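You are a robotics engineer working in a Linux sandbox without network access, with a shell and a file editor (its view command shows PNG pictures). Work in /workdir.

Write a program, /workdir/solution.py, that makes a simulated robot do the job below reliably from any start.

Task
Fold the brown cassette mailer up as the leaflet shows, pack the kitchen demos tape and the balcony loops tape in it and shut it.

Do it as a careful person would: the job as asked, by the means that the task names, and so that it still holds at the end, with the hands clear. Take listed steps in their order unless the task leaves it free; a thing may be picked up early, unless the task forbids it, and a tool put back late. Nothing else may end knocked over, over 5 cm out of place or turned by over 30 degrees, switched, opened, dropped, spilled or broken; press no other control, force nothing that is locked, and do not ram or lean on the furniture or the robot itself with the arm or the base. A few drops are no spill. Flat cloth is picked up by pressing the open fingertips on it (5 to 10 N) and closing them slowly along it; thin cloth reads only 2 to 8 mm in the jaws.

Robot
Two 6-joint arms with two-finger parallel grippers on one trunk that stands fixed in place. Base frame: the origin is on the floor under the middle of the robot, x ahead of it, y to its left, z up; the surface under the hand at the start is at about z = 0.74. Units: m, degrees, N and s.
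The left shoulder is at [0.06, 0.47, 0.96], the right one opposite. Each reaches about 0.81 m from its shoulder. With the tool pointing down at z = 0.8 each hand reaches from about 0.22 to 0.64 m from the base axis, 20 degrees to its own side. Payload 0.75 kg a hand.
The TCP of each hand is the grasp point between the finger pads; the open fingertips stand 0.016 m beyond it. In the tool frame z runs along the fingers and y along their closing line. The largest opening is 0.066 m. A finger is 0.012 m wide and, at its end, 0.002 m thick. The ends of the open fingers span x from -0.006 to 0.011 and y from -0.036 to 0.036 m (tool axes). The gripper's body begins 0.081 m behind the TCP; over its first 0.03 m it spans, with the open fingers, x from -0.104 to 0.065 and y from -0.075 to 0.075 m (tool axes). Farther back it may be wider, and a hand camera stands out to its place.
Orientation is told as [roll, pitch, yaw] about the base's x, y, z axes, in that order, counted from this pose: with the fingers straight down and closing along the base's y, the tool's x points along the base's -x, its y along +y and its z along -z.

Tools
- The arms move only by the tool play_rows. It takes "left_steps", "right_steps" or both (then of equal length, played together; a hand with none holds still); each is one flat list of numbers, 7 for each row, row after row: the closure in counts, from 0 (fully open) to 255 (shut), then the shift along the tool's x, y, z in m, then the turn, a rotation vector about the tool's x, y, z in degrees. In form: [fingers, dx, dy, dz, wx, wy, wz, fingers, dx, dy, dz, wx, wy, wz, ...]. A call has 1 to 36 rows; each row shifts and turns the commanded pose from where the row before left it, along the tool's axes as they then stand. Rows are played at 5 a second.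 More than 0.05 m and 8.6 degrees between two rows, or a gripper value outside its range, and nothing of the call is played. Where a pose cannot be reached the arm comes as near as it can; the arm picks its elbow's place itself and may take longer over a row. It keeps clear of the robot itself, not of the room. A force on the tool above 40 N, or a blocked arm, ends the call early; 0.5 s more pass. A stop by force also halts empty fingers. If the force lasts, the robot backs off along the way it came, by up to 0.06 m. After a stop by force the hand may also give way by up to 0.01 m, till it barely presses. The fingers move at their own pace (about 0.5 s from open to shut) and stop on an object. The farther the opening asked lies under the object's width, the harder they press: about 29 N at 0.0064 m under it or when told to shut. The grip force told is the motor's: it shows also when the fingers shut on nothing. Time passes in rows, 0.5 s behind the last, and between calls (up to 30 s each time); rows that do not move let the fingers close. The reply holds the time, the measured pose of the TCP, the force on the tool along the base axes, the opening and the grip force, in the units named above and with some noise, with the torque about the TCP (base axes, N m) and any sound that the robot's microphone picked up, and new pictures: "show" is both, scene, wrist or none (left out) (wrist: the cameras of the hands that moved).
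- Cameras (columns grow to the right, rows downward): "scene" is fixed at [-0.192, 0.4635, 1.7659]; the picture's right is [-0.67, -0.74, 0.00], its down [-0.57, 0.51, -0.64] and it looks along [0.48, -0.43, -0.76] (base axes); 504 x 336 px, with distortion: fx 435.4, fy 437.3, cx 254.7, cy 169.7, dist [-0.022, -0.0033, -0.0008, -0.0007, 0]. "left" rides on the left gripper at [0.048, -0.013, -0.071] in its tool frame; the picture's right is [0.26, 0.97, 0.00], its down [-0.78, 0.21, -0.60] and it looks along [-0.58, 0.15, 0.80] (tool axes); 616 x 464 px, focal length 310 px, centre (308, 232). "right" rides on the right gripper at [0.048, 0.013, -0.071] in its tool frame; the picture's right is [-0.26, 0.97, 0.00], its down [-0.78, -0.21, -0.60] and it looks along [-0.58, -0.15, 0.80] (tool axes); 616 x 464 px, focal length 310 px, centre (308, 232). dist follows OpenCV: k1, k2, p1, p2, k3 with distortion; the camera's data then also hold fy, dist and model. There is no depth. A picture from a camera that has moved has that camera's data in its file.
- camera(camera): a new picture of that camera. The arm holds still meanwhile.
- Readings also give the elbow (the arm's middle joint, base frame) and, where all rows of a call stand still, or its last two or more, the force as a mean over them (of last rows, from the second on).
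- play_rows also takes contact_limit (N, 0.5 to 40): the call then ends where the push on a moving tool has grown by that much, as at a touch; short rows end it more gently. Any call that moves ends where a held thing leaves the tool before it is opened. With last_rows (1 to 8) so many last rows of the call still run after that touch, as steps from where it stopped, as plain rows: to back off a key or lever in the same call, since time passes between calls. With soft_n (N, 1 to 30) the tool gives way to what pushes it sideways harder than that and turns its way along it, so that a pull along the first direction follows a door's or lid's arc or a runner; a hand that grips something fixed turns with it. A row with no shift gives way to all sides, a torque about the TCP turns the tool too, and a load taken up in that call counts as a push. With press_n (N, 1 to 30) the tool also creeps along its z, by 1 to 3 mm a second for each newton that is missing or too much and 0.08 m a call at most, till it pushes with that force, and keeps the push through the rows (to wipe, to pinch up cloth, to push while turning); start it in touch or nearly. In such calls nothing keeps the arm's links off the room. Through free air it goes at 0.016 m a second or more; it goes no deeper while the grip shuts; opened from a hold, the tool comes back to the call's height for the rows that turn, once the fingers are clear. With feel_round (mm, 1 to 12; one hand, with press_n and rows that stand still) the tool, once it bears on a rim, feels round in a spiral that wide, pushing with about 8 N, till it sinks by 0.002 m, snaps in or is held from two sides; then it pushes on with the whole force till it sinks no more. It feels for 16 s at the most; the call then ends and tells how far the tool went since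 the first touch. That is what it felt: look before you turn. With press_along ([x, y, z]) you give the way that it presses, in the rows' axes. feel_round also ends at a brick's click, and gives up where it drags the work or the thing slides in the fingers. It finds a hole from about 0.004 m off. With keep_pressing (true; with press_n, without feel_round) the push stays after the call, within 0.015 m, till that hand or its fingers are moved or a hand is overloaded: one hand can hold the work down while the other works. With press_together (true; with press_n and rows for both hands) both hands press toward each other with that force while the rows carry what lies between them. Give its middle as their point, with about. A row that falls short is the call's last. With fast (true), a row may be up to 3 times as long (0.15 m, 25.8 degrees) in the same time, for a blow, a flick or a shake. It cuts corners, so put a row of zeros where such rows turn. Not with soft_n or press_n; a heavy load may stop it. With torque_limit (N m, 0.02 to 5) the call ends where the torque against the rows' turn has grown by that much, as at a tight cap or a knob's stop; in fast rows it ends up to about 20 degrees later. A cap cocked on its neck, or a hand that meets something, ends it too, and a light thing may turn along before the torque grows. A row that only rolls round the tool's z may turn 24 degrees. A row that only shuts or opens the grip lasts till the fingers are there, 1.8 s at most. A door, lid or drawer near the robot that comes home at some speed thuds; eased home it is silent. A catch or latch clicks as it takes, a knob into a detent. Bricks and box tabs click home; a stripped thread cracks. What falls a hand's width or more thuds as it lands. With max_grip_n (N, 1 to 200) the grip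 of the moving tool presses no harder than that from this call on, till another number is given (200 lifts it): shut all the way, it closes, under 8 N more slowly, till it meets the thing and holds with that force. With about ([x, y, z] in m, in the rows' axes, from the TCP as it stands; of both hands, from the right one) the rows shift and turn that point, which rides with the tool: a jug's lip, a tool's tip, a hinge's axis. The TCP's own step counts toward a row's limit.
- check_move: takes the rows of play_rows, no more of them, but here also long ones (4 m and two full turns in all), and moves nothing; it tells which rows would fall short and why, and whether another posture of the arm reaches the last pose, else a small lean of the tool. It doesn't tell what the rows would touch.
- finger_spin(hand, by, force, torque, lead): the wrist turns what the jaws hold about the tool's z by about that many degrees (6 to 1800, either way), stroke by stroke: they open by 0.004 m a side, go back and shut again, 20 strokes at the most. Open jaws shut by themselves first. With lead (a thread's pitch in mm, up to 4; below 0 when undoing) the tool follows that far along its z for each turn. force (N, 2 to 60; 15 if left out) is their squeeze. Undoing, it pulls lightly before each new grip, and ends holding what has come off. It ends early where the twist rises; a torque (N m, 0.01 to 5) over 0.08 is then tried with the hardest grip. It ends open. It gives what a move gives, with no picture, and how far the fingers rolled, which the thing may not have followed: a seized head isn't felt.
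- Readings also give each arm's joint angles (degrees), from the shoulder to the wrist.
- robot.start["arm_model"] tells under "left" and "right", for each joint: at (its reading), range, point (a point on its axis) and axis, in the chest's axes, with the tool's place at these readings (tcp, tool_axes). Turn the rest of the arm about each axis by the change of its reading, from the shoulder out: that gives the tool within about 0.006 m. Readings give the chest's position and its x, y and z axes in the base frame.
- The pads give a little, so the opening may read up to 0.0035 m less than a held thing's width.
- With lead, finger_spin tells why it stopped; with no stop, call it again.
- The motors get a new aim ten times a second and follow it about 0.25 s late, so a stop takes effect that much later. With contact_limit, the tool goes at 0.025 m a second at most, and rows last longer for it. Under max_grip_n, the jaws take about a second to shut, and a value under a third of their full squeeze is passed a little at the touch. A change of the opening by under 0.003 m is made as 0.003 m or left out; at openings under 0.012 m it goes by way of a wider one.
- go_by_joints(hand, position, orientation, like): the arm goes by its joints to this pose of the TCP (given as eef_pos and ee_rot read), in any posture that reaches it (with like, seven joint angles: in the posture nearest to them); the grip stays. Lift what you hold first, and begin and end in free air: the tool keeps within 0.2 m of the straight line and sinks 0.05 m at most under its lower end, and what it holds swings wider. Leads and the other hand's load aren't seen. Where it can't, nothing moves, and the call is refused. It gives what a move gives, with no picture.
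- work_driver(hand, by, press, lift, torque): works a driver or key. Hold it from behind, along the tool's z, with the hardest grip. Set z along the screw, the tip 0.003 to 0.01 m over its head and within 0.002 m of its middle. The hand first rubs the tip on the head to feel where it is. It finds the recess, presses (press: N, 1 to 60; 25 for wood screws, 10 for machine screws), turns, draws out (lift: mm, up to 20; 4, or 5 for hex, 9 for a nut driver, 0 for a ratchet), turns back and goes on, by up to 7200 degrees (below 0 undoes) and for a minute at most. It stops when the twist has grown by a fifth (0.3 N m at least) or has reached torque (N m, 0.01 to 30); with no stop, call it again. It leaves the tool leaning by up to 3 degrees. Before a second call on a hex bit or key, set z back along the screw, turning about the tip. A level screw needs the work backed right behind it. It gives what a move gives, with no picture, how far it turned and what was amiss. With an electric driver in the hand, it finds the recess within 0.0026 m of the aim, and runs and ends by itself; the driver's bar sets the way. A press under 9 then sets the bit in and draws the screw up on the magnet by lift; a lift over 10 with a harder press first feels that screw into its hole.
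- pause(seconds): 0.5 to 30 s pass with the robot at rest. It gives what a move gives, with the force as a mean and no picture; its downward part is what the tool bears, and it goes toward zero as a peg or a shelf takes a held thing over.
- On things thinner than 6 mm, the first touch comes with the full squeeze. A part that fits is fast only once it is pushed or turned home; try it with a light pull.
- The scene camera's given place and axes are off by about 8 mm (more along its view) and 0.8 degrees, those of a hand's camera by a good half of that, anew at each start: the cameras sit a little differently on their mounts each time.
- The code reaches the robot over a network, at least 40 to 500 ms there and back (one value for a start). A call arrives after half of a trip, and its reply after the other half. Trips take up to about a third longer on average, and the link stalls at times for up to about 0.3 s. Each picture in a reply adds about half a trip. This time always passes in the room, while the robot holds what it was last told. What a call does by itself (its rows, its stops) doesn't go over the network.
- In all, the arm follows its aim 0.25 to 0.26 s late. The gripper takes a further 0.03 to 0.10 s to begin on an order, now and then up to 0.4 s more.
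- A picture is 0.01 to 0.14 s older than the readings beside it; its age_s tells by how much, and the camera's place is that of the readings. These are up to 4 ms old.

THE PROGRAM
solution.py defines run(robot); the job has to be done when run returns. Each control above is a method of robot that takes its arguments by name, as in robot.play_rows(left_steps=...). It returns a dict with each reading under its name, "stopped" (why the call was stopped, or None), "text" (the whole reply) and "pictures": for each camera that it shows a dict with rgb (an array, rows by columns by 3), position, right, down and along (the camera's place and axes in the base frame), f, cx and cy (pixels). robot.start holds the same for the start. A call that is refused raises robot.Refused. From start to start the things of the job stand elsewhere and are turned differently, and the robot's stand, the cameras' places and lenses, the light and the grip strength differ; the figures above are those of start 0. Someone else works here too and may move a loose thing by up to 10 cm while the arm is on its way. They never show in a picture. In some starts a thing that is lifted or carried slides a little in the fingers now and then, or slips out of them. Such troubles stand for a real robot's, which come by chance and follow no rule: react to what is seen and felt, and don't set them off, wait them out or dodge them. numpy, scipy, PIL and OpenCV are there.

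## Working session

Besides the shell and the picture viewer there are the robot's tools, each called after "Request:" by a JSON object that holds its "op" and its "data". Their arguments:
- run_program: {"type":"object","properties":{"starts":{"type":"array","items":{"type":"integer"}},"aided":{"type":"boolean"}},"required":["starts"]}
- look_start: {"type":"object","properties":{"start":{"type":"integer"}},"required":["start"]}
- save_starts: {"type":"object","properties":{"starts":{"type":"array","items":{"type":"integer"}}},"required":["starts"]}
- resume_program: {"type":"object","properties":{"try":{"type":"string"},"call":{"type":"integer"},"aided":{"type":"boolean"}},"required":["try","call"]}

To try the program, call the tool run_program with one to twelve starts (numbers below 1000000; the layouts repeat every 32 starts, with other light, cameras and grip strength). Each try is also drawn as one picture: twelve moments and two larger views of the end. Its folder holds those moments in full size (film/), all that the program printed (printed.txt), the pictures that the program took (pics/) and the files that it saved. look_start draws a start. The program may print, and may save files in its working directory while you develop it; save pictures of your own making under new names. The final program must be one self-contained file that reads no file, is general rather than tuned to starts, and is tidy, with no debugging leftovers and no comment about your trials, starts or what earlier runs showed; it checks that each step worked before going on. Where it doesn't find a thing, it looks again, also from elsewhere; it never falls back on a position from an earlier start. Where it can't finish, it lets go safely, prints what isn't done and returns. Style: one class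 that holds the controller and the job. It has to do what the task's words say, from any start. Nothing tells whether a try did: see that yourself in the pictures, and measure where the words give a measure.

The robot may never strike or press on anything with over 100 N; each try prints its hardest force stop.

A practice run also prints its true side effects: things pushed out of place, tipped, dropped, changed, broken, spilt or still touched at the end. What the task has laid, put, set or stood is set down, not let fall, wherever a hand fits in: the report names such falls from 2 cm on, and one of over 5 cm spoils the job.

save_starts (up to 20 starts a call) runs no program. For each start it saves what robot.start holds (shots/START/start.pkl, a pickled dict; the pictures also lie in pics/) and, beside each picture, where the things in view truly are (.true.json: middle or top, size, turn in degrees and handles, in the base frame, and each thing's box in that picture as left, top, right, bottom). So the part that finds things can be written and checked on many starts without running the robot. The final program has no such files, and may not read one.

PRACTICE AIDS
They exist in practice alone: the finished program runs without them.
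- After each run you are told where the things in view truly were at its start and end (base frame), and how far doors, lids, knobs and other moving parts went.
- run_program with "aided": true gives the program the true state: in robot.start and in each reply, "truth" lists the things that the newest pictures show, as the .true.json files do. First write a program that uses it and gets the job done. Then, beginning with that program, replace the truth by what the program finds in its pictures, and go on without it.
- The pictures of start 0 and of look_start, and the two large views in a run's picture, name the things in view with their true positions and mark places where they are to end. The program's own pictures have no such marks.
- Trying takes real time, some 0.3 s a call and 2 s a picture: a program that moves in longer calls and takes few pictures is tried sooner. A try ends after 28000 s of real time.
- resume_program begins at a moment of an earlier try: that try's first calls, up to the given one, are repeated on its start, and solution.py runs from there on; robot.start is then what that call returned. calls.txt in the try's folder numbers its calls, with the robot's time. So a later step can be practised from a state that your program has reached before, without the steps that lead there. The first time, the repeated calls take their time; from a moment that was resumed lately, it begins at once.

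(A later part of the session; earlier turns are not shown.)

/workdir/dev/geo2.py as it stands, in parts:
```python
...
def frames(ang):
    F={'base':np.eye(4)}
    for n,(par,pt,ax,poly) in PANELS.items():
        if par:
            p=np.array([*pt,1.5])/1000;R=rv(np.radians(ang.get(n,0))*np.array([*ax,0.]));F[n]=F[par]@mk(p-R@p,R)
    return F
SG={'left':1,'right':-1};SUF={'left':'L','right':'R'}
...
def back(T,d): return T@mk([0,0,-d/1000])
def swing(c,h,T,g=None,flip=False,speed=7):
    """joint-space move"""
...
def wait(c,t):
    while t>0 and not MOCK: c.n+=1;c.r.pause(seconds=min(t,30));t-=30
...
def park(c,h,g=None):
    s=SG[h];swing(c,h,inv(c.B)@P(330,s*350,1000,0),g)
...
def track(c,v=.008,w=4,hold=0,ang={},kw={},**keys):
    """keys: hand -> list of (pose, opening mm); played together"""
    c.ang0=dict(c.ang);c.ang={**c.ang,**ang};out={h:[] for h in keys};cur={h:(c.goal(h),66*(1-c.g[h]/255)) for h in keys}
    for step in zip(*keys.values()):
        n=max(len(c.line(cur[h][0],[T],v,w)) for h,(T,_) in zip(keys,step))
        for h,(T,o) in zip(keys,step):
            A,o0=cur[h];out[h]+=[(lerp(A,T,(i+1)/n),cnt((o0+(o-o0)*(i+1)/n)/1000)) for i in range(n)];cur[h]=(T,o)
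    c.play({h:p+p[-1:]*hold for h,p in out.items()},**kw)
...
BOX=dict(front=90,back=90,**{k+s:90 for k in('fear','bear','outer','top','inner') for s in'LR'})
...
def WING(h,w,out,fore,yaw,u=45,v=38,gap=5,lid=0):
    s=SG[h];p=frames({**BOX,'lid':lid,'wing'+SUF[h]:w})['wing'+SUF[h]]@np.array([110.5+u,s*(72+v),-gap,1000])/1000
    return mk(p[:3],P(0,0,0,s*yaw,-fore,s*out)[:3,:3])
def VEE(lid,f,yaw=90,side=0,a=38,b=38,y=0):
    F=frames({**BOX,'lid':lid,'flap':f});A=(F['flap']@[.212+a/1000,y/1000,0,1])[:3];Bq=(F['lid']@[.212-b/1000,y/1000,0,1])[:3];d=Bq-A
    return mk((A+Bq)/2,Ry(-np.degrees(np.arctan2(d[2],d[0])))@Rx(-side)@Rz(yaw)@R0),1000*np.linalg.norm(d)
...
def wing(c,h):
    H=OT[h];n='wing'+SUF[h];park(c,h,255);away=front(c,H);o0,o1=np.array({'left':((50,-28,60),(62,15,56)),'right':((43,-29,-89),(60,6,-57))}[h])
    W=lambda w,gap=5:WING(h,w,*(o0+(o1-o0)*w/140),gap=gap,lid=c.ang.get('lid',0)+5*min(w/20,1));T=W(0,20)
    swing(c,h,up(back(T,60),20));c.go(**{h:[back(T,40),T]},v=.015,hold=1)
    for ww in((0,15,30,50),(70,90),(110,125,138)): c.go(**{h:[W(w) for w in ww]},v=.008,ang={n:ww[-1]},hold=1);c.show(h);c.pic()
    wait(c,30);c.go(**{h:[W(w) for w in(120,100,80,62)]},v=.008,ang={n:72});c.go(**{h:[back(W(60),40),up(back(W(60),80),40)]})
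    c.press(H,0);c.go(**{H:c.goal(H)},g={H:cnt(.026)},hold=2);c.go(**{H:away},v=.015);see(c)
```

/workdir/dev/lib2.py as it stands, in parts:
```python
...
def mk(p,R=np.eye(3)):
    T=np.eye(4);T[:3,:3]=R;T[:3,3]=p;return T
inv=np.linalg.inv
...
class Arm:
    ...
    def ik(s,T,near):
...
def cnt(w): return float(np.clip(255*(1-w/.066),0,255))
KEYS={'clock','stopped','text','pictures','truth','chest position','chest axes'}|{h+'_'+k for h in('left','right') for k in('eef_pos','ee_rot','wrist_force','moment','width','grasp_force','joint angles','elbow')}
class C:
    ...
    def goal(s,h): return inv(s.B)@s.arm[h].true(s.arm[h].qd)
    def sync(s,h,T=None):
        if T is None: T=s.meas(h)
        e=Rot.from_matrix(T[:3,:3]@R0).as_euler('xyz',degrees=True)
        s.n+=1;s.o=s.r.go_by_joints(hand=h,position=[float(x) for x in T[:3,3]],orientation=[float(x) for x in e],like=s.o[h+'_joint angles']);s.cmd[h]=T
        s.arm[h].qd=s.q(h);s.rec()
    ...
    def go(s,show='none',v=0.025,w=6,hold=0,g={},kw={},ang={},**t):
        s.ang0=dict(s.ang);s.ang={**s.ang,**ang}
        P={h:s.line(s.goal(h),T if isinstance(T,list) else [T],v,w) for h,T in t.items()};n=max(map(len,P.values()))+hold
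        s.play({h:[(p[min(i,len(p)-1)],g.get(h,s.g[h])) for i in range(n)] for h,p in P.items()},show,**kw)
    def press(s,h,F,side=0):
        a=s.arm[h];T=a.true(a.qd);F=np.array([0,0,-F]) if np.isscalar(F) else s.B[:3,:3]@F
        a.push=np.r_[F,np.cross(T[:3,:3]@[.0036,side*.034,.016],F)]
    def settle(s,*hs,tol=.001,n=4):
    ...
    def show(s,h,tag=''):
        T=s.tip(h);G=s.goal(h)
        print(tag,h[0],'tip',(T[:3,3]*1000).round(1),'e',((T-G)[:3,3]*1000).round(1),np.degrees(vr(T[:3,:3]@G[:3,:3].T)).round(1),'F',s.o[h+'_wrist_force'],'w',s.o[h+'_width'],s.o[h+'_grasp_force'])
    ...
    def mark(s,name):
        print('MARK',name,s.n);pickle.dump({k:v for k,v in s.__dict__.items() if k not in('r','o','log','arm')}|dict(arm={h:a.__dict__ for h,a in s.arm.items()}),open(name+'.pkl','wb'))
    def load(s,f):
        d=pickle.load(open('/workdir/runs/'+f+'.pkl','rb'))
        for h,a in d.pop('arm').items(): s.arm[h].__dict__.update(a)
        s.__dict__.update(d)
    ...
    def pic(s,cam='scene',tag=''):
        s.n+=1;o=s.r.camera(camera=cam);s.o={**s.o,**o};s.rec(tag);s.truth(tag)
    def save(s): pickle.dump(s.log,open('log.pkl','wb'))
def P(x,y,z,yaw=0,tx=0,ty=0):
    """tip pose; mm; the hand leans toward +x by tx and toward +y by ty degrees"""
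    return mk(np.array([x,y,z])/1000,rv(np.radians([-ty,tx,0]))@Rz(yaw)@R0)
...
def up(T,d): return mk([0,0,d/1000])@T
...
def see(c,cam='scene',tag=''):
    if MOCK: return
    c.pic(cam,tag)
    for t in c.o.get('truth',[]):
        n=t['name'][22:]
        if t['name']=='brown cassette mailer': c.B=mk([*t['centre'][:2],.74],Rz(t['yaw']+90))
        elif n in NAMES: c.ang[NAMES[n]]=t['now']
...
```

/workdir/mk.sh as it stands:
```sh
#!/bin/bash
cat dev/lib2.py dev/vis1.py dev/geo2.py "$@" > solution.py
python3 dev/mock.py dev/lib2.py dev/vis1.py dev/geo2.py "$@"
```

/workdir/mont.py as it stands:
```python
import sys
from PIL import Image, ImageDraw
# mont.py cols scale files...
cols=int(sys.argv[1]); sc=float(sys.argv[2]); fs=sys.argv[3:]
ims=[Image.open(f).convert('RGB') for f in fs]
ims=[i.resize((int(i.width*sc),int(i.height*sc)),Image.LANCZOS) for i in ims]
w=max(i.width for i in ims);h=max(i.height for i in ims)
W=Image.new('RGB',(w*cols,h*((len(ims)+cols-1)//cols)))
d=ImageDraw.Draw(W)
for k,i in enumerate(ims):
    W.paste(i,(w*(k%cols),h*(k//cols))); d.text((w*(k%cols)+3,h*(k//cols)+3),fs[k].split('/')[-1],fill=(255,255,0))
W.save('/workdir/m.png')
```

Request:
{"op": "resume_program", "data": {"try": "042_start2", "call": 332, "aided": true}}

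```text
start 2: the program ran to its end; ended at 1200 s after 67 calls; force stops 0; side effects: none; picture: runs/043_start2/film.png
truly, at the start (base frame, m): brown cassette mailer middle [0.336, 0.035, 0.741], turned -94.0 degrees; kitchen demos tape middle [0.395, -0.265, 0.784], turned -97.0 degrees; brown cassette mailer inside top [0.34, 0.035, 0.743], turned -94.0 degrees; balcony loops tape middle [0.386, -0.344, 0.784], turned -97.0 degrees; tape stand middle [0.39, -0.304, 0.753], turned -97.0 degrees; brown cassette mailer front wall middle [0.255, 0.041, 0.741], turned to 0.0 degrees (shut 90.0, open 0.0); brown cassette mailer right inner wall middle [0.324, -0.141, 0.741], turned to 0.0 degrees (shut 90.0, open 0.0); brown cassette mailer right front ear middle [0.249, -0.062, 0.741], turned to -0.0 degrees (shut 90.0, open 0.0); brown cassette mailer right wall top middle [0.326, -0.109, 0.741], turned to 0.0 degrees (shut 90.0, open 0.0); brown cassette mailer right outer wall middle [0.328, -0.077, 0.741], turned to -0.0 degrees (shut 90.0, open 0.0); brown cassette mailer back wall middle [0.417, 0.03, 0.741], turned to -0.0 degrees (shut 90.0, open 0.0); brown cassette mailer left front ear middle [0.263, 0.144, 0.741], turned to -0.0 degrees (shut 90.0, open 0.0); brown cassette mailer right back ear middle [0.409, -0.073, 0.741], turned to 0.0 degrees (shut 90.0, open 0.0); brown cassette mailer left outer wall middle [0.344, 0.148, 0.741], turned to -0.0 degrees (shut 90.0, open 0.0); brown cassette mailer left wall top middle [0.346, 0.18, 0.741], turned to 0.0 degrees (shut 90.0, open 0.0); brown cassette mailer left back ear middle [0.423, 0.133, 0.741], turned to 0.0 degrees (shut 90.0, open 0.0)
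truly, at the end (base frame, m): brown cassette mailer middle [0.362, 0.114, 0.741], turned -101.0 degrees; kitchen demos tape middle [0.372, 0.11, 0.751], turned -17.0 degrees; brown cassette mailer inside top [0.365, 0.114, 0.743], turned -101.0 degrees; balcony loops tape middle [0.376, 0.109, 0.768], turned -17.0 degrees; brown cassette mailer front wall middle [0.31, 0.124, 0.77], turned to 90.9 degrees (shut 90.0, open 0.0); brown cassette mailer left wall top middle [0.377, 0.193, 0.8], turned to 89.6 degrees (shut 90.0, open 0.0); brown cassette mailer left front ear middle [0.348, 0.199, 0.769], turned to 89.5 degrees (shut 90.0, open 0.0); brown cassette mailer right lid wing middle [0.384, 0.017, 0.85], turned to 22.7 degrees (shut 90.0, open 0.0); brown cassette mailer tuck flap middle [0.383, 0.11, 0.908], turned to 72.1 degrees (shut 90.0, open 0.0); brown cassette mailer left lid wing middle [0.405, 0.186, 0.85], turned to 73.3 degrees (shut 90.0, open 0.0); brown cassette mailer left inner wall middle [0.376, 0.189, 0.771], turned to 89.7 degrees (shut 90.0, open 0.0); brown cassette mailer left outer wall middle [0.378, 0.196, 0.771], turned to 89.5 degrees (shut 90.0, open 0.0); brown cassette mailer lid middle [0.41, 0.105, 0.85], turned to 1.5 degrees (shut 90.0, open 0.0); brown cassette mailer right wall top middle [0.346, 0.036, 0.799], turned to 93.2 degrees (shut 90.0, open 0.0); brown cassette mailer right inner wall middle [0.347, 0.039, 0.771], turned to 86.1 degrees (shut 90.0, open 0.0); brown cassette mailer back wall middle [0.413, 0.104, 0.771], turned to 91.1 degrees (shut 90.0, open 0.0)
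truly, parts that move: brown cassette mailer front wall turns from 90 (shut) to 0 (open) degrees: 0 at the start, 0 to 91.3 on the way, 90.9 at the end; brown cassette mailer right inner wall turns from 90 (shut) to 0 (open) degrees: 0 at the start, 0 to 86.1 on the way, 86.1 at the end; brown cassette mailer right front ear turns from 90 (shut) to 0 (open) degrees: -0 at the start, -0 to -0 on the way, -0 at the end; brown cassette mailer right wall top turns from 90 (shut) to 0 (open) degrees: 0 at the start, 0 to 93.4 on the way, 93.2 at the end; brown cassette mailer right outer wall turns from 90 (shut) to 0 (open) degrees: -0 at the start, -0 to 89.5 on the way, 89.5 at the end; brown cassette mailer back wall turns from 90 (shut) to 0 (open) degrees: -0 at the start, -0 to 91.3 on the way, 91.1 at the end; brown cassette mailer left front ear turns from 90 (shut) to 0 (open) degrees: -0 at the start, -0 to 89.5 on the way, 89.5 at the end; brown cassette mailer right back ear turns from 90 (shut) to 0 (open) degrees: 0 at the start, 0 to 0 on the way, 0 at the end
339  T [0.365, 0.116, 0.741] -8.0 0 lwt=90 bw=89 low=90 rwt=93 fw=90 riw=86 row=90
 l tip [ 52.9  35.7 189.3] e [ 0.4 -0.3  0.3] [ 0.1 -0.2 -0.2] F [-4.0, 2.4, 0.6] w 0.0018 33.2
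 l tip [ 31.9  35.6 181.2] e [-0.8 -0.4  0.4] [ 0.1 -0.1 -0.1] F [0.3, 0.1, 8.7] w 0.0018 32.5
343  T [0.365, 0.116, 0.742] -8.0 1 tf=43 l=3 lwt=90 low=90 bw=89 fw=90 rwt=93 riw=86 row=90
 l tip [ 23.2  36.  160.8] e [-1.3 -0.  -0.2] [ 0.3 -0.3  0. ] F [-2.0, 2.3, 9.4] w 0.0018 32.8
345  T [0.365, 0.116, 0.742] -8.0 0 tf=89 l=3 lwt=90 low=90 bw=89 fw=90 rwt=93 riw=86 row=90
 l tip [ 31.2  36.1 142.4] e [-0.5  0.1  0.1] [ 0.2 -0.1  0. ] F [-3.8, 1.3, 10.7] w 0.0018 33.1
347  T [0.366, 0.117, 0.742] -9.0 0 tf=131 l=3 lwt=90 low=90 bw=89 fw=90 rwt=93 riw=86 row=90
352  T [0.366, 0.116, 0.741] -8.0 0 tf=76 lwt=90 l=1 low=90 fw=90 bw=90 rwt=93 riw=86 row=90
MARK a 352
hold r tip [-53.1 -26.   40.6] e [-0.6  1.   0.6] [ 0.3 -0.2 -0.5] F [1.0, 0.7, 10.4] w 0.0023 33.1
 l tip [ 28.9 103.4 106.6] e [6.2 2.  5.2] [-0.  -1.   0.6] F [9.3, 0.8, -0.1] w 0.0 25.7
366  T [0.366, 0.117, 0.742] -8.0 1 llw=29 fw=91 rwt=93 riw=86 lwt=90 row=90 low=90 bw=91 l=9 tf=76
 l tip [ 13.1  79.5 103.6] e [3.3 1.  3.6] [ 0.1 -0.7  0.3] F [4.8, 0.0, -2.9] w 0.0 25.7
368  T [0.366, 0.117, 0.742] -8.0 0 llw=84 fw=90 lwt=90 rwt=93 riw=86 row=90 low=90 l=2 tf=76 bw=91
 l tip [ 19.9  48.5 104.9] e [2.5 0.3 4.1] [ 0.3 -0.7  0.2] F [0.2, 1.4, 2.7] w 0.0 25.9
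370  T [0.366, 0.117, 0.741] -8.0 0 llw=125 fw=90 lwt=90 rwt=93 riw=86 row=90 l=-2 low=90 tf=76 bw=90
376  T [0.366, 0.117, 0.741] -8.0 0 rwt=93 row=90 riw=86 llw=73 fw=90 tf=76 lwt=90 l=-1 low=90 bw=90
MARK b 376
hold l tip [-52.8 -24.7  42.4] e [-0.3 -2.7  2.4] [-0.4  0.1 -0.3] F [-1.0, 0.9, 7.2] w 0.0023 32.5
 r tip [ 33.1 -99.9 121.2] e [ 8.3  1.5 18.4] [ 1.6 -0.9 -0.8] F [8.0, 2.1, -0.7] w 0.0 24.3
389  T [0.366, 0.117, 0.742] -8.0 1 rlw=15 fw=91 rwt=93 riw=86 row=90 l=10 bw=91 lwt=90 low=90 tf=76 llw=73
 r tip [ 25.5 -80.3 121. ] e [13.8 -1.8 19. ] [ 1.5 -0.8 -1.6] F [8.3, -0.1, -0.5] w 0.0 24.8
391  T [0.366, 0.117, 0.743] -8.0 1 rlw=47 fw=91 rwt=93 riw=86 row=90 l=12 tf=73 bw=91 lwt=90 low=90 llw=73
 r tip [ 46.2 -57.5 121.6] e [26.7 -9.4 19.1] [ 0.9 -1.1 -2.7] F [-0.8, -19.3, 5.4] w 0.0 24.0
393  T [0.367, 0.126, 0.742] -4.0 0 rlw=35 fw=91 rwt=93 riw=86 l=13 row=90 tf=72 bw=91 lwt=90 low=90 llw=73
399  T [0.362, 0.114, 0.741] -11.0 0 fw=91 lwt=90 rlw=23 tf=72 llw=73 low=90 l=2 rwt=93 riw=86 bw=91 row=90
MARK c 399
```

```bash
cd /workdir; ls runs/043_start2/pics | grep png; python3 - <<'E'
import pickle,numpy as np
exec(open('/workdir/dev/lib2.py').read())
L=pickle.load(open('/workdir/runs/043_start2/log.pkl','rb'))
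a=Arm('right')
for l in L:
    if 383<=l['n']<=396:
        o=l['o'];q=np.delete(o['right_joint angles'],2)
        print(l['n'],((inv(l['B'])@l['tips']['right'])[:3,3]*1000).round(),np.degrees(l['qd']['right']).round(1),(q-np.degrees(l['qd']['right'])).round(1),o['right_wrist_force'],o['stopped'])
E
cd runs/043_start2/pics; python3 /workdir/mont.py 2 1.4 $(ls *scene.png | tail -4); mv m.png /workdir/m.png 2>/dev/null
```

```text
400_left.png
405_scene.png
407_scene.png
409_scene.png
414_scene.png
428_scene.png
430_scene.png
432_scene.png
438_scene.png
451_scene.png
453_scene.png
455_scene.png
461_scene.png
383 [  27. -470.  269.] [ 23.7 -10.3 110.   -0.3  80.8  22.5] [-1.1 -1.6 -0.1  1.4  0.6 -1.1] [2.4, 1.6, 0.3] None
384 [  27. -470.  269.] [ 23.7 -10.3 110.   -0.3  80.8  22.5] [-1.1 -1.6 -0.1  1.4  0.6 -1.1] [2.3, 1.0, -0.4] None
385 [  27. -470.  269.] [ 23.7 -10.3 110.   -0.3  80.8  22.5] [-1.1 -1.6 -0.1  1.4  0.6 -1.1] [2.1, 2.0, -0.2] None
386 [ 102. -147.  180.] [ 30.8  44.7  63.6  53.6  75.7 -67.9] [-0.1 -1.8 -0.   0.8  0.3  0.2] [-6.8, -4.1, 0.2] None
387 [  77. -107.  124.] [ 35.8  50.9  63.3  56.2  68.6 -70.2] [-0.1 -1.7 -0.1  0.9  0.3 -0.2] [-6.5, -5.9, 1.6] None
388 [  33. -100.  121.] [ 42.3  38.3  88.4  68.9  46.  -76.9] [-0.5 -1.6 -0.3  0.3  0.1  0. ] [8.0, 2.1, -0.7] None
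389 [  33. -100.  121.] [ 42.3  38.3  88.4  68.9  46.  -76.9] [-0.5 -1.6 -0.3  0.3  0.1  0. ] [8.0, 2.1, -0.7] None
390 [ 26. -80. 121.] [ 47.6  36.3  94.4  84.6  33.1 -84. ] [-1.2 -1.8 -0.1  0.  -0.2  0.4] [8.3, -0.1, -0.5] None
391 [ 26. -80. 121.] [ 47.6  36.3  94.4  84.6  33.1 -84. ] [-1.2 -1.8 -0.1  0.  -0.2  0.4] [8.3, -0.1, -0.5] None
392 [ 46. -58. 122.] [  52.    38.3   94.7  114.4   24.2 -103.6] [-2.4 -2.  -0.  -1.1 -0.8  0.9] [-0.8, -19.3, 5.4] None
393 [ 46. -58. 122.] [  52.    38.3   94.7  114.4   24.2 -103.6] [-2.4 -2.  -0.  -1.1 -0.8  0.9] [-0.8, -19.3, 5.4] None
395 [ 23. -92. 123.] [ 43.9  37.2  91.   72.9  41.8 -78.5] [-0.1 -1.8 -0.1  0.7  0.1  0.3] [-3.9, -4.6, 1.1] None
396 [  38. -155.  208.] [ 36.9  22.6  96.8  62.9  50.9 -70.2] [-0.1 -1.3 -0.2  1.2  0.4 -0.3] [4.2, 3.5, -1.5] None
```

View /workdir/m.png

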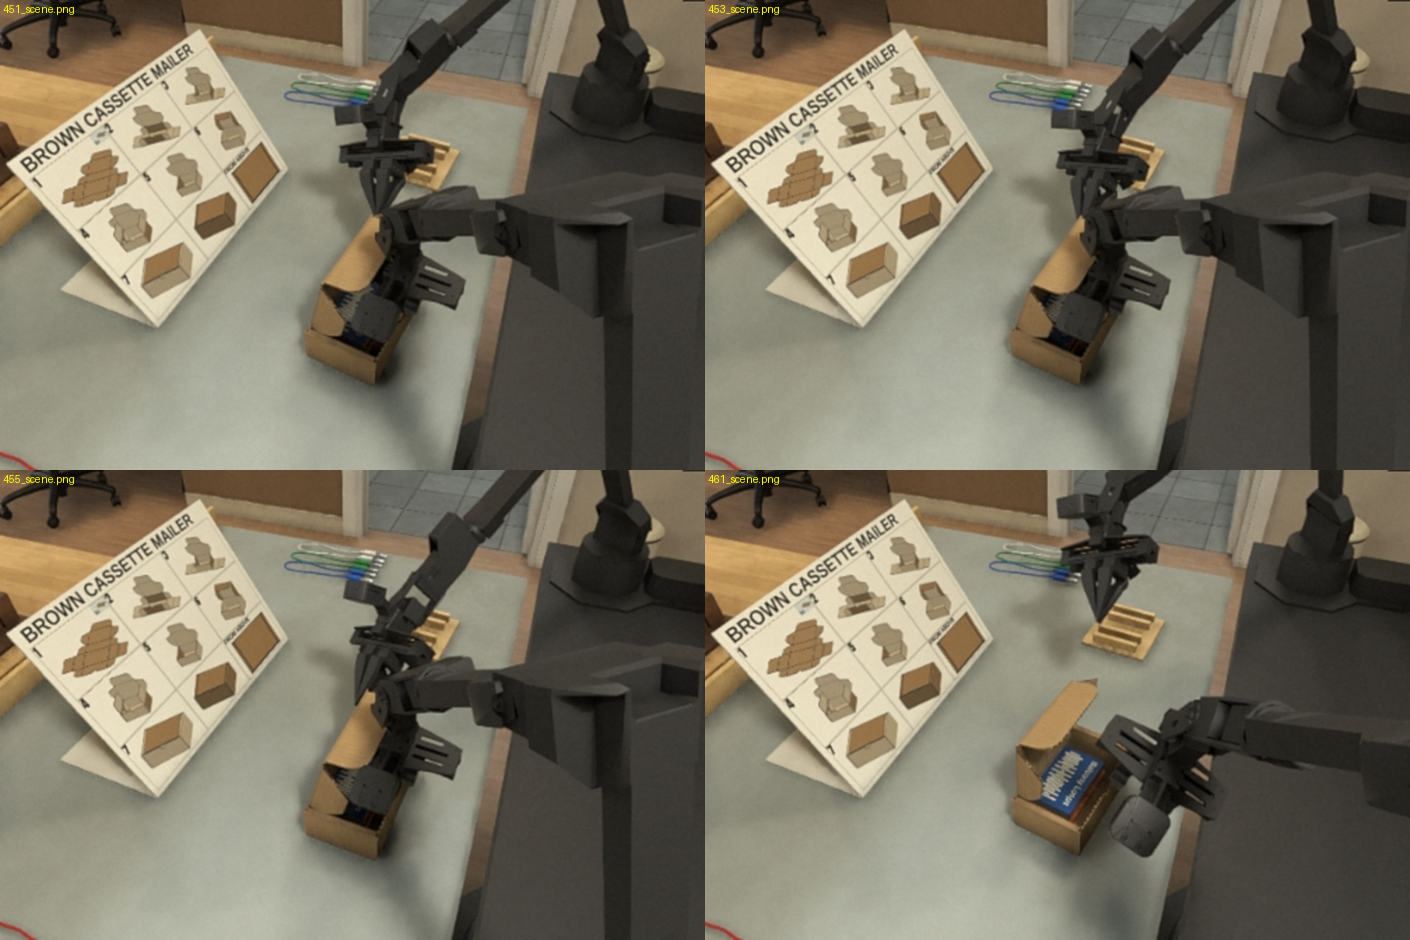

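```bash
cd /workdir; python3 - <<'E'
import pickle,numpy as np
exec(open('/workdir/dev/lib2.py').read())
L=pickle.load(open('/workdir/runs/043_start2/log.pkl','rb'))
a=Arm('right');last=None
for l in L:
    if l['n']<=380:
        o=l['o'];q=np.delete(o['right_joint angles'],2)
        qc=a.ik(l['cmd']['right'],l['qd']['right'])
        s=f"{np.degrees(l['qd']['right']).round(0)} {(q-np.degrees(l['qd']['right'])).round(1)} {(q-np.degrees(qc)).round(1)}"
        if last is None or np.abs(q-last).max()>.3: print(l['n'],s,o['stopped'],[ (k,o[k]) for k in o if k not in KEYS and 'mean' not in k])
        last=q
E
```

```text
333 [ 24. -10. 110.  -0.  81.  23.] [-0.9 -1.7 -0.1  1.3  0.  -1.1] [-0.8 -0.1  0.7  1.2 -0.2 -1.3] None [("right joints allow a turn about the tool's z of", [150.0, -190.0])]
354 [ 61.  26. 101.  38.  21. -54.] [ 0.1 -1.9 -0.4 -0.9  0.4  1.2] [-0.  -1.5  0.3 -1.1  0.6  1.4] None [("right joints allow a turn about the tool's z of", [230.0, -120.0])]
355 [ 61.  39.  87.  36.  22. -53.] [ 0.  -1.8 -0.2 -0.7  0.3  0.9] [ 0.2 -1.3  0.5 -0.7  0.1  0.7] None [("right joints allow a turn about the tool's z of", [230.0, -120.0])]
356 [ 61.  39.  87.  36.  22. -53.] [-0.1 -0.1 -0.3 -0.4  0.3  0.3] [ 0.2 -1.1 -0.4 -0.8  0.7  0.9] None [("right joints allow a turn about the tool's z of", [230.0, -120.0])]
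358 [ 61.  39.  87.  36.  22. -53.] [-0.1 -0.  -0.2  0.2  0.2 -0.3] [ 0.1 -1.2 -0.6 -0.3  1.   0.5] None [("right joints allow a turn about the tool's z of", [230.0, -120.0])]
359 [ 61.  39.  87.  36.  22. -53.] [-0.1 -0.   0.1 -0.6 -0.4  0.5] [ 0.1 -1.2 -0.5 -0.8  0.6  0.7] None [("right joints allow a turn about the tool's z of", [230.0, -120.0])]
360 [ 62.  45.  82.  36.  22. -51.] [ 0.2 -0.2  0.2 -1.1 -0.3  1.2] [ 0.1 -1.3  0.4 -1.3  0.7  1.4] None [("right joints allow a turn about the tool's z of", [220.0, -120.0])]
362 [ 62.  45.  82.  36.  22. -51.] [ 0.2 -0.1  0.2 -0.2 -0.7  0.5] [ 0.1 -2.  -0.6 -0.2  0.   0.7] None [("right joints allow a turn about the tool's z of", [220.0, -120.0])]
374 [ 62.  45.  82.  36.  22. -51.] [ 0.2  0.2  0.3 -0.3 -0.8  0.5] [ 0.1 -0.9  0.5 -0.5  0.2  0.7] None [("right joints allow a turn about the tool's z of", [220.0, -120.0])]
375 [ 60.  24. 106.  43.  20. -60.] [ 0.   0.   0.5  0.7 -0.8 -0.7] [ 0.2  0.5 -0.2  0.3  0.1 -0.1] None [("right joints allow a turn about the tool's z of", [230.0, -110.0])]
377 [ 24. -10. 110.  -0.  81.  23.] [-0.9 -1.4 -0.4  1.5  0.3 -1.2] [-0.8  0.2 -0.4  1.6  0.1 -1.4] None [("right joints allow a turn about the tool's z of", [150.0, -190.0])]
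```

```bash
cd /workdir; cat >> dev/geo2.py <<'E'
def lower(c,top=58):
    O={'left':(50,8,-30),'right':(36,0,-7)};W=lambda h,w,l,gap=3:WING(h,w,*O[h],u=68,v=28,gap=gap,lid=l);l0=c.ang.get('lid',0)
    for h in O: swing(c,h,mk([0,SG[h]*.04,.03])@W(h,60,l0,12),255)
    c.go(**{h:W(h,60,l0,6) for h in O},hold=1);c.settle(*O)
    for h in O: c.press(h,np.array([0,-SG[h]*6,0]))
    c.go(**{h:[W(h,80,l0),W(h,96,l0)] for h in O},v=.004,hold=2,ang=dict(wingL=96,wingR=96));c.show('left');c.show('right');c.pic()
    for h in O: c.press(h,np.array([-1,-SG[h]*6,-4]))
    for ll in((10,20),(30,40),(50,top)): c.go(**{h:[W(h,96,l) for l in ll] for h in O},v=.004,hold=1,ang=dict(lid=ll[-1]));c.show('left');c.show('right');c.pic()
    wait(c,20)
    for h in O: c.press(h,0)
    c.go(**{h:[W(h,96,top,14),mk([0,SG[h]*.06,.04])@W(h,96,top,14)] for h in O},v=.008,ang=dict(lid=40));see(c)
E
cat > dev/e25.py <<'E'
def run(robot):
    c=C(robot);c.load('043_start2/b');c.sync('right')
    try:
        wing(c,'right');c.mark('a');lower(c);c.mark('b')
    finally: c.save()
E
./mk.sh dev/e25.py
```

```text
(no output)
```

Request:
{"op": "resume_program", "data": {"try": "043_start2", "call": 376, "aided": true}}

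```text
start 2: the program ran to its end; ended at 1252 s after 43 calls; force stops 0; side effects: none; picture: runs/044_start2/film.png
truly, at the start (base frame, m): brown cassette mailer middle [0.336, 0.035, 0.741], turned -94.0 degrees; kitchen demos tape middle [0.395, -0.265, 0.784], turned -97.0 degrees; brown cassette mailer inside top [0.34, 0.035, 0.743], turned -94.0 degrees; balcony loops tape middle [0.386, -0.344, 0.784], turned -97.0 degrees; tape stand middle [0.39, -0.304, 0.753], turned -97.0 degrees; brown cassette mailer front wall middle [0.255, 0.041, 0.741], turned to 0.0 degrees (shut 90.0, open 0.0); brown cassette mailer right inner wall middle [0.324, -0.141, 0.741], turned to 0.0 degrees (shut 90.0, open 0.0); brown cassette mailer right front ear middle [0.249, -0.062, 0.741], turned to -0.0 degrees (shut 90.0, open 0.0); brown cassette mailer right wall top middle [0.326, -0.109, 0.741], turned to 0.0 degrees (shut 90.0, open 0.0); brown cassette mailer right outer wall middle [0.328, -0.077, 0.741], turned to -0.0 degrees (shut 90.0, open 0.0); brown cassette mailer back wall middle [0.417, 0.03, 0.741], turned to -0.0 degrees (shut 90.0, open 0.0); brown cassette mailer left front ear middle [0.263, 0.144, 0.741], turned to -0.0 degrees (shut 90.0, open 0.0); brown cassette mailer right back ear middle [0.409, -0.073, 0.741], turned to 0.0 degrees (shut 90.0, open 0.0); brown cassette mailer left outer wall middle [0.344, 0.148, 0.741], turned to -0.0 degrees (shut 90.0, open 0.0); brown cassette mailer left wall top middle [0.346, 0.18, 0.741], turned to 0.0 degrees (shut 90.0, open 0.0); brown cassette mailer left back ear middle [0.423, 0.133, 0.741], turned to 0.0 degrees (shut 90.0, open 0.0)
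truly, at the end (base frame, m): brown cassette mailer middle [0.367, 0.117, 0.741], turned -98.0 degrees; kitchen demos tape middle [0.377, 0.113, 0.751], turned -13.0 degrees; brown cassette mailer inside top [0.371, 0.116, 0.743], turned -98.0 degrees; balcony loops tape middle [0.381, 0.112, 0.768], turned -13.0 degrees; brown cassette mailer right lid wing middle [0.387, 0.037, 0.851], turned to 77.5 degrees (shut 90.0, open 0.0); brown cassette mailer left lid wing middle [0.41, 0.19, 0.851], turned to 73.4 degrees (shut 90.0, open 0.0); brown cassette mailer right wall top middle [0.356, 0.038, 0.799], turned to 93.2 degrees (shut 90.0, open 0.0); brown cassette mailer left wall top middle [0.379, 0.196, 0.8], turned to 89.6 degrees (shut 90.0, open 0.0); brown cassette mailer right outer wall middle [0.355, 0.034, 0.771], turned to 89.5 degrees (shut 90.0, open 0.0); brown cassette mailer left outer wall middle [0.379, 0.2, 0.771], turned to 89.5 degrees (shut 90.0, open 0.0); brown cassette mailer right inner wall middle [0.356, 0.041, 0.771], turned to 86.1 degrees (shut 90.0, open 0.0); brown cassette mailer left inner wall middle [0.378, 0.193, 0.771], turned to 89.7 degrees (shut 90.0, open 0.0); brown cassette mailer left back ear middle [0.408, 0.192, 0.769], turned to 89.4 degrees (shut 90.0, open 0.0); brown cassette mailer tuck flap middle [0.393, 0.113, 0.907], turned to 76.0 degrees (shut 90.0, open 0.0); brown cassette mailer lid middle [0.419, 0.11, 0.85], turned to 1.2 degrees (shut 90.0, open 0.0); brown cassette mailer front wall middle [0.315, 0.124, 0.77], turned to 90.0 degrees (shut 90.0, open 0.0)
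truly, parts that move: brown cassette mailer front wall turns from 90 (shut) to 0 (open) degrees: 0 at the start, 0 to 90.6 on the way, 90 at the end; brown cassette mailer right inner wall turns from 90 (shut) to 0 (open) degrees: 0 at the start, 0 to 86.1 on the way, 86.1 at the end; brown cassette mailer right front ear turns from 90 (shut) to 0 (open) degrees: -0 at the start, -0 to -0 on the way, -0 at the end; brown cassette mailer right wall top turns from 90 (shut) to 0 (open) degrees: 0 at the start, 0 to 93.4 on the way, 93.2 at the end; brown cassette mailer right outer wall turns from 90 (shut) to 0 (open) degrees: -0 at the start, -0 to 89.5 on the way, 89.5 at the end; brown cassette mailer back wall turns from 90 (shut) to 0 (open) degrees: -0 at the start, -0 to 91.3 on the way, 89.7 at the end; brown cassette mailer left front ear turns from 90 (shut) to 0 (open) degrees: -0 at the start, -0 to -0 on the way, -0 at the end; brown cassette mailer right back ear turns from 90 (shut) to 0 (open) degrees: 0 at the start, 0 to 0 on the way, 0 at the end
hold l tip [-51.4 -25.2  43.4] e [ 1.1 -3.2  3.4] [-0.7 -0.4 -0.1] F [0.5, -0.2, 9.4] w 0.0023 33.0
 r tip [  30.3 -103.9  101.6] e [ 5.5 -2.5 -1.3] [-0.2 -0.3 -0.4] F [8.0, 2.6, -0.5] w 0.0 24.1
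391  T [0.367, 0.117, 0.742] -8.0 0 rlw=30 fw=90 rwt=93 riw=86 row=90 bw=91 lwt=90 liw=90 l=5 low=90 tf=76 llw=73
 r tip [ 14.3 -79.6  99.9] e [ 2.5 -1.1 -2.2] [-0.  -0.  -0.1] F [4.4, 3.1, -2.8] w 0.0 24.0
393  T [0.367, 0.117, 0.742] -8.0 0 rlw=83 fw=90 rwt=93 row=90 riw=86 l=2 tf=76 bw=91 lwt=90 liw=90 low=90 llw=73
 r tip [ 18.1 -48.8 102.3] e [-1.4 -0.7 -0.2] [-0.1 -0.1  0.2] F [-3.7, -4.6, 1.8] w 0.0 24.2
395  T [0.367, 0.117, 0.741] -8.0 0 rlw=128 fw=90 rwt=93 l=-2 riw=86 tf=76 row=90 bw=90 lwt=90 liw=90 low=90 llw=73
401  T [0.367, 0.117, 0.741] -8.0 0 fw=90 lwt=90 rlw=77 llw=73 tf=76 liw=90 low=90 l=-1 rwt=93 riw=86 bw=90 row=90
MARK a 401
 l tip [ 23.3  67.2 129.4] e [-2.6 -6.4  1.3] [-0.1 -0.  -1.1] F [3.6, -0.1, -2.1] w 0.0 22.9
 r tip [ 22.6 -70.7 131.8] e [-3.3  2.8  3.6] [ 0.5 -0.3  0.1] F [-4.2, -7.6, -1.5] w 0.0 24.4
410  T [0.367, 0.117, 0.741] -8.0 0 llw=103 rlw=100 tf=76 lwt=90 rwt=93 liw=90 low=90 row=90 riw=86 bw=90 fw=90
 l tip [ -1.4  67.3 111.1] e [-4.  -6.3 -2.6] [ 0.1  0.4 -0.9] F [4.2, -0.9, -2.0] w 0.0 23.2
 r tip [ -4.  -71.1 109.6] e [-6.6  2.4 -4.1] [0.  0.4 0.4] F [4.3, 6.1, -0.7] w 0.0 24.3
412  T [0.367, 0.117, 0.741] -8.0 0 rlw=92 llw=91 lwt=90 rwt=93 liw=90 low=90 row=90 riw=86 tf=76 l=1 fw=90 bw=90
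 l tip [-16.1  67.2  92.7] e [-3.2 -6.4 -0.7] [ 0.3  0.  -1.1] F [1.4, 0.3, 2.1] w 0.0 22.9
 r tip [-19.2 -70.7  93.5] e [-6.3  2.9  0.1] [-0.  -0.1  0.4] F [1.4, 1.0, 2.4] w 0.0 24.4
414  T [0.367, 0.117, 0.741] -8.0 0 rlw=78 lwt=90 llw=73 rwt=93 liw=90 low=90 row=90 riw=86 l=1 tf=76 fw=90 bw=90
 l tip [-24.2  67.2  71.1] e [-4.  -6.3 -0.4] [ 0.3  0.  -1.1] F [0.7, -1.1, 1.4] w 0.0 23.1
 r tip [-26.1 -70.7  71.7] e [-6.   2.8  0.2] [0.  0.  0.3] F [1.7, 1.3, 1.9] w 0.0 23.8
416  T [0.367, 0.117, 0.741] -8.0 0 lwt=90 rwt=93 liw=90 low=90 rlw=78 row=90 riw=86 llw=73 fw=90 l=1 bw=90 tf=76
419  T [0.367, 0.117, 0.741] -8.0 0 rlw=78 llw=73 rwt=93 lwt=90 row=90 low=90 riw=86 liw=90 tf=76 l=1 fw=90 bw=90
MARK b 419
```

```bash
cd /workdir; cat > dev/e26.py <<'E'
def run(robot):
    c=C(robot);c.load('044_start2/a');h='left'
    try:
        def W(l,gap=0): return mk((frames({**BOX,'lid':l,'flap':78})['flap']@[.222,0,-gap/1000,1])[:3],P(0,0,0,0,-l*.4,0)[:3,:3])
        swing(c,h,up(W(0),30),cnt(.05));c.go(left=W(0,6),hold=1);c.settle(h);c.go(left=W(0),v=.003);c.press(h,np.array([-3,0,-7]))
        for ll in((5,10,15),(20,25),(30,35),(40,50)): c.go(left=[W(l) for l in ll],v=.004,hold=1,ang=dict(lid=ll[-1]));c.show(h);c.pic()
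        c.press(h,0);c.go(left=up(c.goal(h),80));see(c);c.mark('a')
    finally: c.save()
E
./mk.sh dev/e26.py
```

```text
 line [5] 16 rows: l finger-flap -1@7
```

Request:
{"op": "resume_program", "data": {"try": "044_start2", "call": 401, "aided": true}}

```text
start 2: the program ran to its end; ended at 1225 s after 17 calls; force stops 0; side effects: none; picture: runs/045_start2/film.png
truly, at the start (base frame, m): brown cassette mailer middle [0.336, 0.035, 0.741], turned -94.0 degrees; kitchen demos tape middle [0.395, -0.265, 0.784], turned -97.0 degrees; brown cassette mailer inside top [0.34, 0.035, 0.743], turned -94.0 degrees; balcony loops tape middle [0.386, -0.344, 0.784], turned -97.0 degrees; tape stand middle [0.39, -0.304, 0.753], turned -97.0 degrees; brown cassette mailer front wall middle [0.255, 0.041, 0.741], turned to 0.0 degrees (shut 90.0, open 0.0); brown cassette mailer right inner wall middle [0.324, -0.141, 0.741], turned to 0.0 degrees (shut 90.0, open 0.0); brown cassette mailer right front ear middle [0.249, -0.062, 0.741], turned to -0.0 degrees (shut 90.0, open 0.0); brown cassette mailer right wall top middle [0.326, -0.109, 0.741], turned to 0.0 degrees (shut 90.0, open 0.0); brown cassette mailer right outer wall middle [0.328, -0.077, 0.741], turned to -0.0 degrees (shut 90.0, open 0.0); brown cassette mailer back wall middle [0.417, 0.03, 0.741], turned to -0.0 degrees (shut 90.0, open 0.0); brown cassette mailer left front ear middle [0.263, 0.144, 0.741], turned to -0.0 degrees (shut 90.0, open 0.0); brown cassette mailer right back ear middle [0.409, -0.073, 0.741], turned to 0.0 degrees (shut 90.0, open 0.0); brown cassette mailer left outer wall middle [0.344, 0.148, 0.741], turned to -0.0 degrees (shut 90.0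, open 0.0); brown cassette mailer left wall top middle [0.346, 0.18, 0.741], turned to 0.0 degrees (shut 90.0, open 0.0); brown cassette mailer left back ear middle [0.423, 0.133, 0.741], turned to 0.0 degrees (shut 90.0, open 0.0)
truly, at the end (base frame, m): brown cassette mailer middle [0.368, 0.117, 0.741], turned -98.0 degrees; kitchen demos tape middle [0.378, 0.113, 0.751], turned -13.0 degrees; brown cassette mailer inside top [0.372, 0.116, 0.743], turned -98.0 degrees; balcony loops tape middle [0.383, 0.112, 0.768], turned -13.0 degrees; brown cassette mailer tuck flap middle [0.377, 0.115, 0.901], turned to 78.7 degrees (shut 90.0, open 0.0); brown cassette mailer lid middle [0.411, 0.111, 0.85], turned to 8.0 degrees (shut 90.0, open 0.0); brown cassette mailer right lid wing middle [0.38, 0.038, 0.847], turned to 77.3 degrees (shut 90.0, open 0.0); brown cassette mailer left lid wing middle [0.402, 0.191, 0.847], turned to 72.6 degrees (shut 90.0, open 0.0); brown cassette mailer right wall top middle [0.357, 0.037, 0.799], turned to 93.2 degrees (shut 90.0, open 0.0); brown cassette mailer left wall top middle [0.379, 0.196, 0.8], turned to 89.6 degrees (shut 90.0, open 0.0); brown cassette mailer front wall middle [0.316, 0.124, 0.77], turned to 90.0 degrees (shut 90.0, open 0.0); brown cassette mailer right outer wall middle [0.357, 0.034, 0.771], turned to 89.5 degrees (shut 90.0, open 0.0); brown cassette mailer right back ear middle [0.386, 0.033, 0.769], turned to 89.5 degrees (shut 90.0, open 0.0); brown cassette mailer left front ear middle [0.35, 0.2, 0.769], turned to 89.4 degrees (shut 90.0, open 0.0); brown cassette mailer left inner wall middle [0.378, 0.192, 0.771], turned to 89.7 degrees (shut 90.0, open 0.0); brown cassette mailer right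 front ear middle [0.328, 0.041, 0.769], turned to 89.5 degrees (shut 90.0, open 0.0)
truly, parts that move: brown cassette mailer front wall turns from 90 (shut) to 0 (open) degrees: 0 at the start, 0 to 90.2 on the way, 90 at the end; brown cassette mailer right inner wall turns from 90 (shut) to 0 (open) degrees: 0 at the start, 0 to 86.1 on the way, 86.1 at the end; brown cassette mailer right front ear turns from 90 (shut) to 0 (open) degrees: -0 at the start, -0 to 89.5 on the way, 89.5 at the end; brown cassette mailer right wall top turns from 90 (shut) to 0 (open) degrees: 0 at the start, 0 to 93.3 on the way, 93.2 at the end; brown cassette mailer right outer wall turns from 90 (shut) to 0 (open) degrees: -0 at the start, -0 to 89.5 on the way, 89.5 at the end; brown cassette mailer back wall turns from 90 (shut) to 0 (open) degrees: -0 at the start, -0 to 91.3 on the way, 91.3 at the end; brown cassette mailer left front ear turns from 90 (shut) to 0 (open) degrees: -0 at the start, -0 to 89.4 on the way, 89.4 at the end; brown cassette mailer right back ear turns from 90 (shut) to 0 (open) degrees: 0 at the start, 0 to 89.5 on the way, 89.5 at the end
 l tip [ 13.1  -0.7 155.6] e [-3.1 -0.7 -2.9] [ 0.1  0.7 -0.2] F [4.7, -4.8, 4.1] w 0.0502 0.1
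410  T [0.368, 0.117, 0.741] -8.0 0 tf=90 l=15 rlw=77 llw=73 lwt=90 rwt=93 bw=91 fw=90 liw=90 riw=86 low=90 row=90
 l tip [ -3.2  -1.1 148.2] e [-2.7 -1.1 -2.5] [ 0.3  0.6 -0.2] F [4.5, -4.7, 5.7] w 0.0504 0.0
412  T [0.368, 0.117, 0.741] -8.0 0 tf=90 l=24 rlw=77 llw=73 lwt=90 rwt=93 fw=90 bw=91 liw=90 riw=86 low=90 row=90
 l tip [-20.9   0.1 132.2] e [-5.4  0.1 -7.9] [ 0.7  1.1 -0.4] F [4.2, -5.6, 1.0] w 0.0504 0.1
414  T [0.368, 0.117, 0.741] -8.0 0 tf=105 l=18 llw=73 rlw=77 lwt=90 fw=90 rwt=93 bw=91 liw=90 riw=86 rfe=90 low=90
 l tip [-40.1   1.8 108.7] e [ -6.    1.8 -11.1] [ 1.2  1.3 -0.3] F [3.6, -5.8, -1.2] w 0.0504 0.0
416  T [0.368, 0.117, 0.741] -8.0 0 tf=79 l=8 fw=90 llw=73 rlw=77 lwt=90 rwt=93 liw=90 rfe=90 riw=86 low=90 bw=91
418  T [0.368, 0.117, 0.741] -8.0 0 tf=79 l=8 rlw=77 llw=73 rwt=93 lwt=90 fw=90 row=90 rbe=90 liw=90 rfe=90 riw=86
MARK a 418
```

```bash
cd /workdir; cat > dev/e26.py <<'E'
def run(robot):
    c=C(robot);c.load('045_start2/a');h='left'
    try:
        def W(l,f=84): return VEE(l,f,-90,10,30,np.interp(l,[8,50],[12,22]))
        T,w=W(8,79);swing(c,h,back(T,50),cnt((w+8)/1000));c.go(left=back(T,12),hold=1);c.settle(h);c.go(left=T,v=.003);c.press(h,np.array([-1,0,-6]))
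        for ll in((10,15,20),(25,30),(35,40),(45,55)): track(c,left=[W(l) for l in ll],v=.004,hold=1,ang=dict(lid=ll[-1]));c.show(h);c.pic()
        c.press(h,0);c.go(left=back(c.goal(h),80),g={h:0});see(c);c.mark('a')
    finally: c.save()
E
./mk.sh dev/e26.py
```

```text
(no output)
```

Request:
{"op": "resume_program", "data": {"try": "045_start2", "call": 418, "aided": true}}

```text
start 2: the program ran to its end; ended at 1248 s after 15 calls; force stops 0; side effects: none; picture: runs/046_start2/film.png
truly, at the start (base frame, m): brown cassette mailer middle [0.336, 0.035, 0.741], turned -94.0 degrees; kitchen demos tape middle [0.395, -0.265, 0.784], turned -97.0 degrees; brown cassette mailer inside top [0.34, 0.035, 0.743], turned -94.0 degrees; balcony loops tape middle [0.386, -0.344, 0.784], turned -97.0 degrees; tape stand middle [0.39, -0.304, 0.753], turned -97.0 degrees; brown cassette mailer front wall middle [0.255, 0.041, 0.741], turned to 0.0 degrees (shut 90.0, open 0.0); brown cassette mailer right inner wall middle [0.324, -0.141, 0.741], turned to 0.0 degrees (shut 90.0, open 0.0); brown cassette mailer right front ear middle [0.249, -0.062, 0.741], turned to -0.0 degrees (shut 90.0, open 0.0); brown cassette mailer right wall top middle [0.326, -0.109, 0.741], turned to 0.0 degrees (shut 90.0, open 0.0); brown cassette mailer right outer wall middle [0.328, -0.077, 0.741], turned to -0.0 degrees (shut 90.0, open 0.0); brown cassette mailer back wall middle [0.417, 0.03, 0.741], turned to -0.0 degrees (shut 90.0, open 0.0); brown cassette mailer left front ear middle [0.263, 0.144, 0.741], turned to -0.0 degrees (shut 90.0, open 0.0); brown cassette mailer right back ear middle [0.409, -0.073, 0.741], turned to 0.0 degrees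 (shut 90.0, open 0.0); brown cassette mailer left outer wall middle [0.344, 0.148, 0.741], turned to -0.0 degrees (shut 90.0, open 0.0); brown cassette mailer left wall top middle [0.346, 0.18, 0.741], turned to 0.0 degrees (shut 90.0, open 0.0); brown cassette mailer left back ear middle [0.423, 0.133, 0.741], turned to 0.0 degrees (shut 90.0, open 0.0)
truly, at the end (base frame, m): brown cassette mailer middle [0.325, 0.126, 0.742], turned -92.0 degrees; kitchen demos tape middle [0.337, 0.123, 0.751], turned 0.0 degrees; brown cassette mailer inside top [0.329, 0.126, 0.743], turned -92.0 degrees; balcony loops tape middle [0.338, 0.122, 0.768], turned 0.0 degrees; brown cassette mailer tuck flap middle [0.327, 0.126, 0.897], turned to 78.7 degrees (shut 90.0, open 0.0); brown cassette mailer lid middle [0.364, 0.125, 0.849], turned to 12.6 degrees (shut 90.0, open 0.0); brown cassette mailer left lid wing middle [0.348, 0.205, 0.845], turned to 69.3 degrees (shut 90.0, open 0.0); brown cassette mailer right lid wing middle [0.341, 0.048, 0.844], turned to 74.3 degrees (shut 90.0, open 0.0); brown cassette mailer left wall top middle [0.329, 0.206, 0.799], turned to 95.0 degrees (shut 90.0, open 0.0); brown cassette mailer right wall top middle [0.322, 0.046, 0.799], turned to 95.0 degrees (shut 90.0, open 0.0); brown cassette mailer front wall middle [0.273, 0.129, 0.77], turned to 90.0 degrees (shut 90.0, open 0.0); brown cassette mailer left inner wall middle [0.329, 0.203, 0.77], turned to 85.4 degrees (shut 90.0, open 0.0); brown cassette mailer back wall middle [0.377, 0.124, 0.771], turned to 91.3 degrees (shut 90.0, open 0.0); brown cassette mailer left outer wall middle [0.329, 0.21, 0.771], turned to 89.6 degrees (shut 90.0, open 0.0); brown cassette mailer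 right inner wall middle [0.322, 0.049, 0.77], turned to 85.4 degrees (shut 90.0, open 0.0); brown cassette mailer right outer wall middle [0.322, 0.043, 0.771], turned to 89.6 degrees (shut 90.0, open 0.0)
truly, parts that move: brown cassette mailer front wall turns from 90 (shut) to 0 (open) degrees: 0 at the start, 0 to 90 on the way, 90 at the end; brown cassette mailer right inner wall turns from 90 (shut) to 0 (open) degrees: 0 at the start, 0 to 86.1 on the way, 85.4 at the end; brown cassette mailer right front ear turns from 90 (shut) to 0 (open) degrees: -0 at the start, -0 to -0 on the way, -0 at the end; brown cassette mailer right wall top turns from 90 (shut) to 0 (open) degrees: 0 at the start, 0 to 95.1 on the way, 95 at the end; brown cassette mailer right outer wall turns from 90 (shut) to 0 (open) degrees: -0 at the start, -0 to 89.6 on the way, 89.6 at the end; brown cassette mailer back wall turns from 90 (shut) to 0 (open) degrees: -0 at the start, -0 to 91.3 on the way, 91.3 at the end; brown cassette mailer left front ear turns from 90 (shut) to 0 (open) degrees: -0 at the start, -0 to 89.5 on the way, 89.5 at the end; brown cassette mailer right back ear turns from 90 (shut) to 0 (open) degrees: 0 at the start, 0 to 0 on the way, 0 at the end
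 l tip [  3.4   1.  140.9] e [-2.9  1.  -4.4] [ 0.5  0.8 -0.4] F [7.6, -6.3, 2.0] w 0.0356 0.6
425  T [0.368, 0.117, 0.741] -8.0 0 tf=89 l=21 llw=73 rlw=77 lwt=90 rwt=93 bw=91 fw=90 liw=90 riw=86 low=90 row=90
 l tip [ -7.5   2.  134.7] e [-0.2  2.  -0.2] [ 0.4 -0.1  0.1] F [6.8, -5.1, 4.2] w 0.039 1.6
427  T [0.361, 0.119, 0.741] -6.0 0 tf=96 l=24 llw=73 rlw=77 lwt=90 rwt=93 bw=91 fw=90 liw=90 riw=86 low=90 lfe=89
 l tip [-15.    1.9 129.2] e [3.7 1.9 6.8] [-0.2 -1.1  0.1] F [8.2, -4.3, 8.5] w 0.0395 2.3
429  T [0.356, 0.12, 0.741] -6.0 0 tf=104 l=26 llw=73 rlw=76 lwt=94 rwt=94 fw=90 bw=91 liw=86 riw=86 low=90 lfe=90
 l tip [-22.3   0.6 117. ] e [ 9.3  0.6 15.8] [-1.4 -2.5 -0.1] F [8.6, -3.3, 13.7] w 0.0403 5.2
431  T [0.345, 0.121, 0.742] -6.0 0 tf=124 l=26 llw=70 rlw=75 lwt=95 rwt=95 fw=90 bw=91 liw=85 riw=85 low=90 lfe=89
433  T [0.325, 0.126, 0.742] -2.0 0 tf=79 l=13 llw=69 rlw=74 lwt=95 rwt=95 fw=90 liw=85 bw=91 low=90 lfe=90 riw=85
MARK a 433
```

```bash
cd /workdir; python3 - <<'E'
s=open('dev/geo2.py').read()
s=s[:s.index('def lower(')]+'''def lower(c,top=64):
    O={'left':(50,8,-30),'right':(40,0,-7)};W=lambda h,w,l,gap=3:WING(h,w,*O[h],u=72,v=16,gap=gap,lid=l);l0=c.ang.get('lid',0)
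    for h in O: swing(c,h,mk([0,SG[h]*.04,.03])@W(h,60,l0,12),255)
    c.go(**{h:W(h,65,l0,8) for h in O},hold=1);c.settle(*O)
    for h in O: c.press(h,np.array([0,-SG[h]*7,0]))
    c.go(**{h:[W(h,80,l0),W(h,96,l0)] for h in O},v=.004,hold=2,ang=dict(wingL=96,wingR=96));c.show('left');c.show('right');c.pic()
    for h in O: c.press(h,np.array([0,-SG[h]*8,-3]))
    for ll in((l0+4,20),(30,40),(50,top)): c.go(**{h:[W(h,96,l) for l in ll] for h in O},v=.004,hold=1,ang=dict(lid=ll[-1]));c.show('left');c.show('right');c.pic()
    wait(c,20);c.pic()
    for h in O: c.press(h,0)
    c.go(**{h:[W(h,96,top,14),mk([0,SG[h]*.06,.04])@W(h,96,top,14)] for h in O},v=.008,ang=dict(lid=40));see(c)
'''
open('dev/geo2.py','w').write(s)
E
cat > dev/e26.py <<'E'
def run(robot):
    c=C(robot);c.load('046_start2/a')
    try:
        park(c,'left');lower(c);c.mark('a')
    finally: c.save()
E
./mk.sh dev/e26.py
```

```text
(no output)
```

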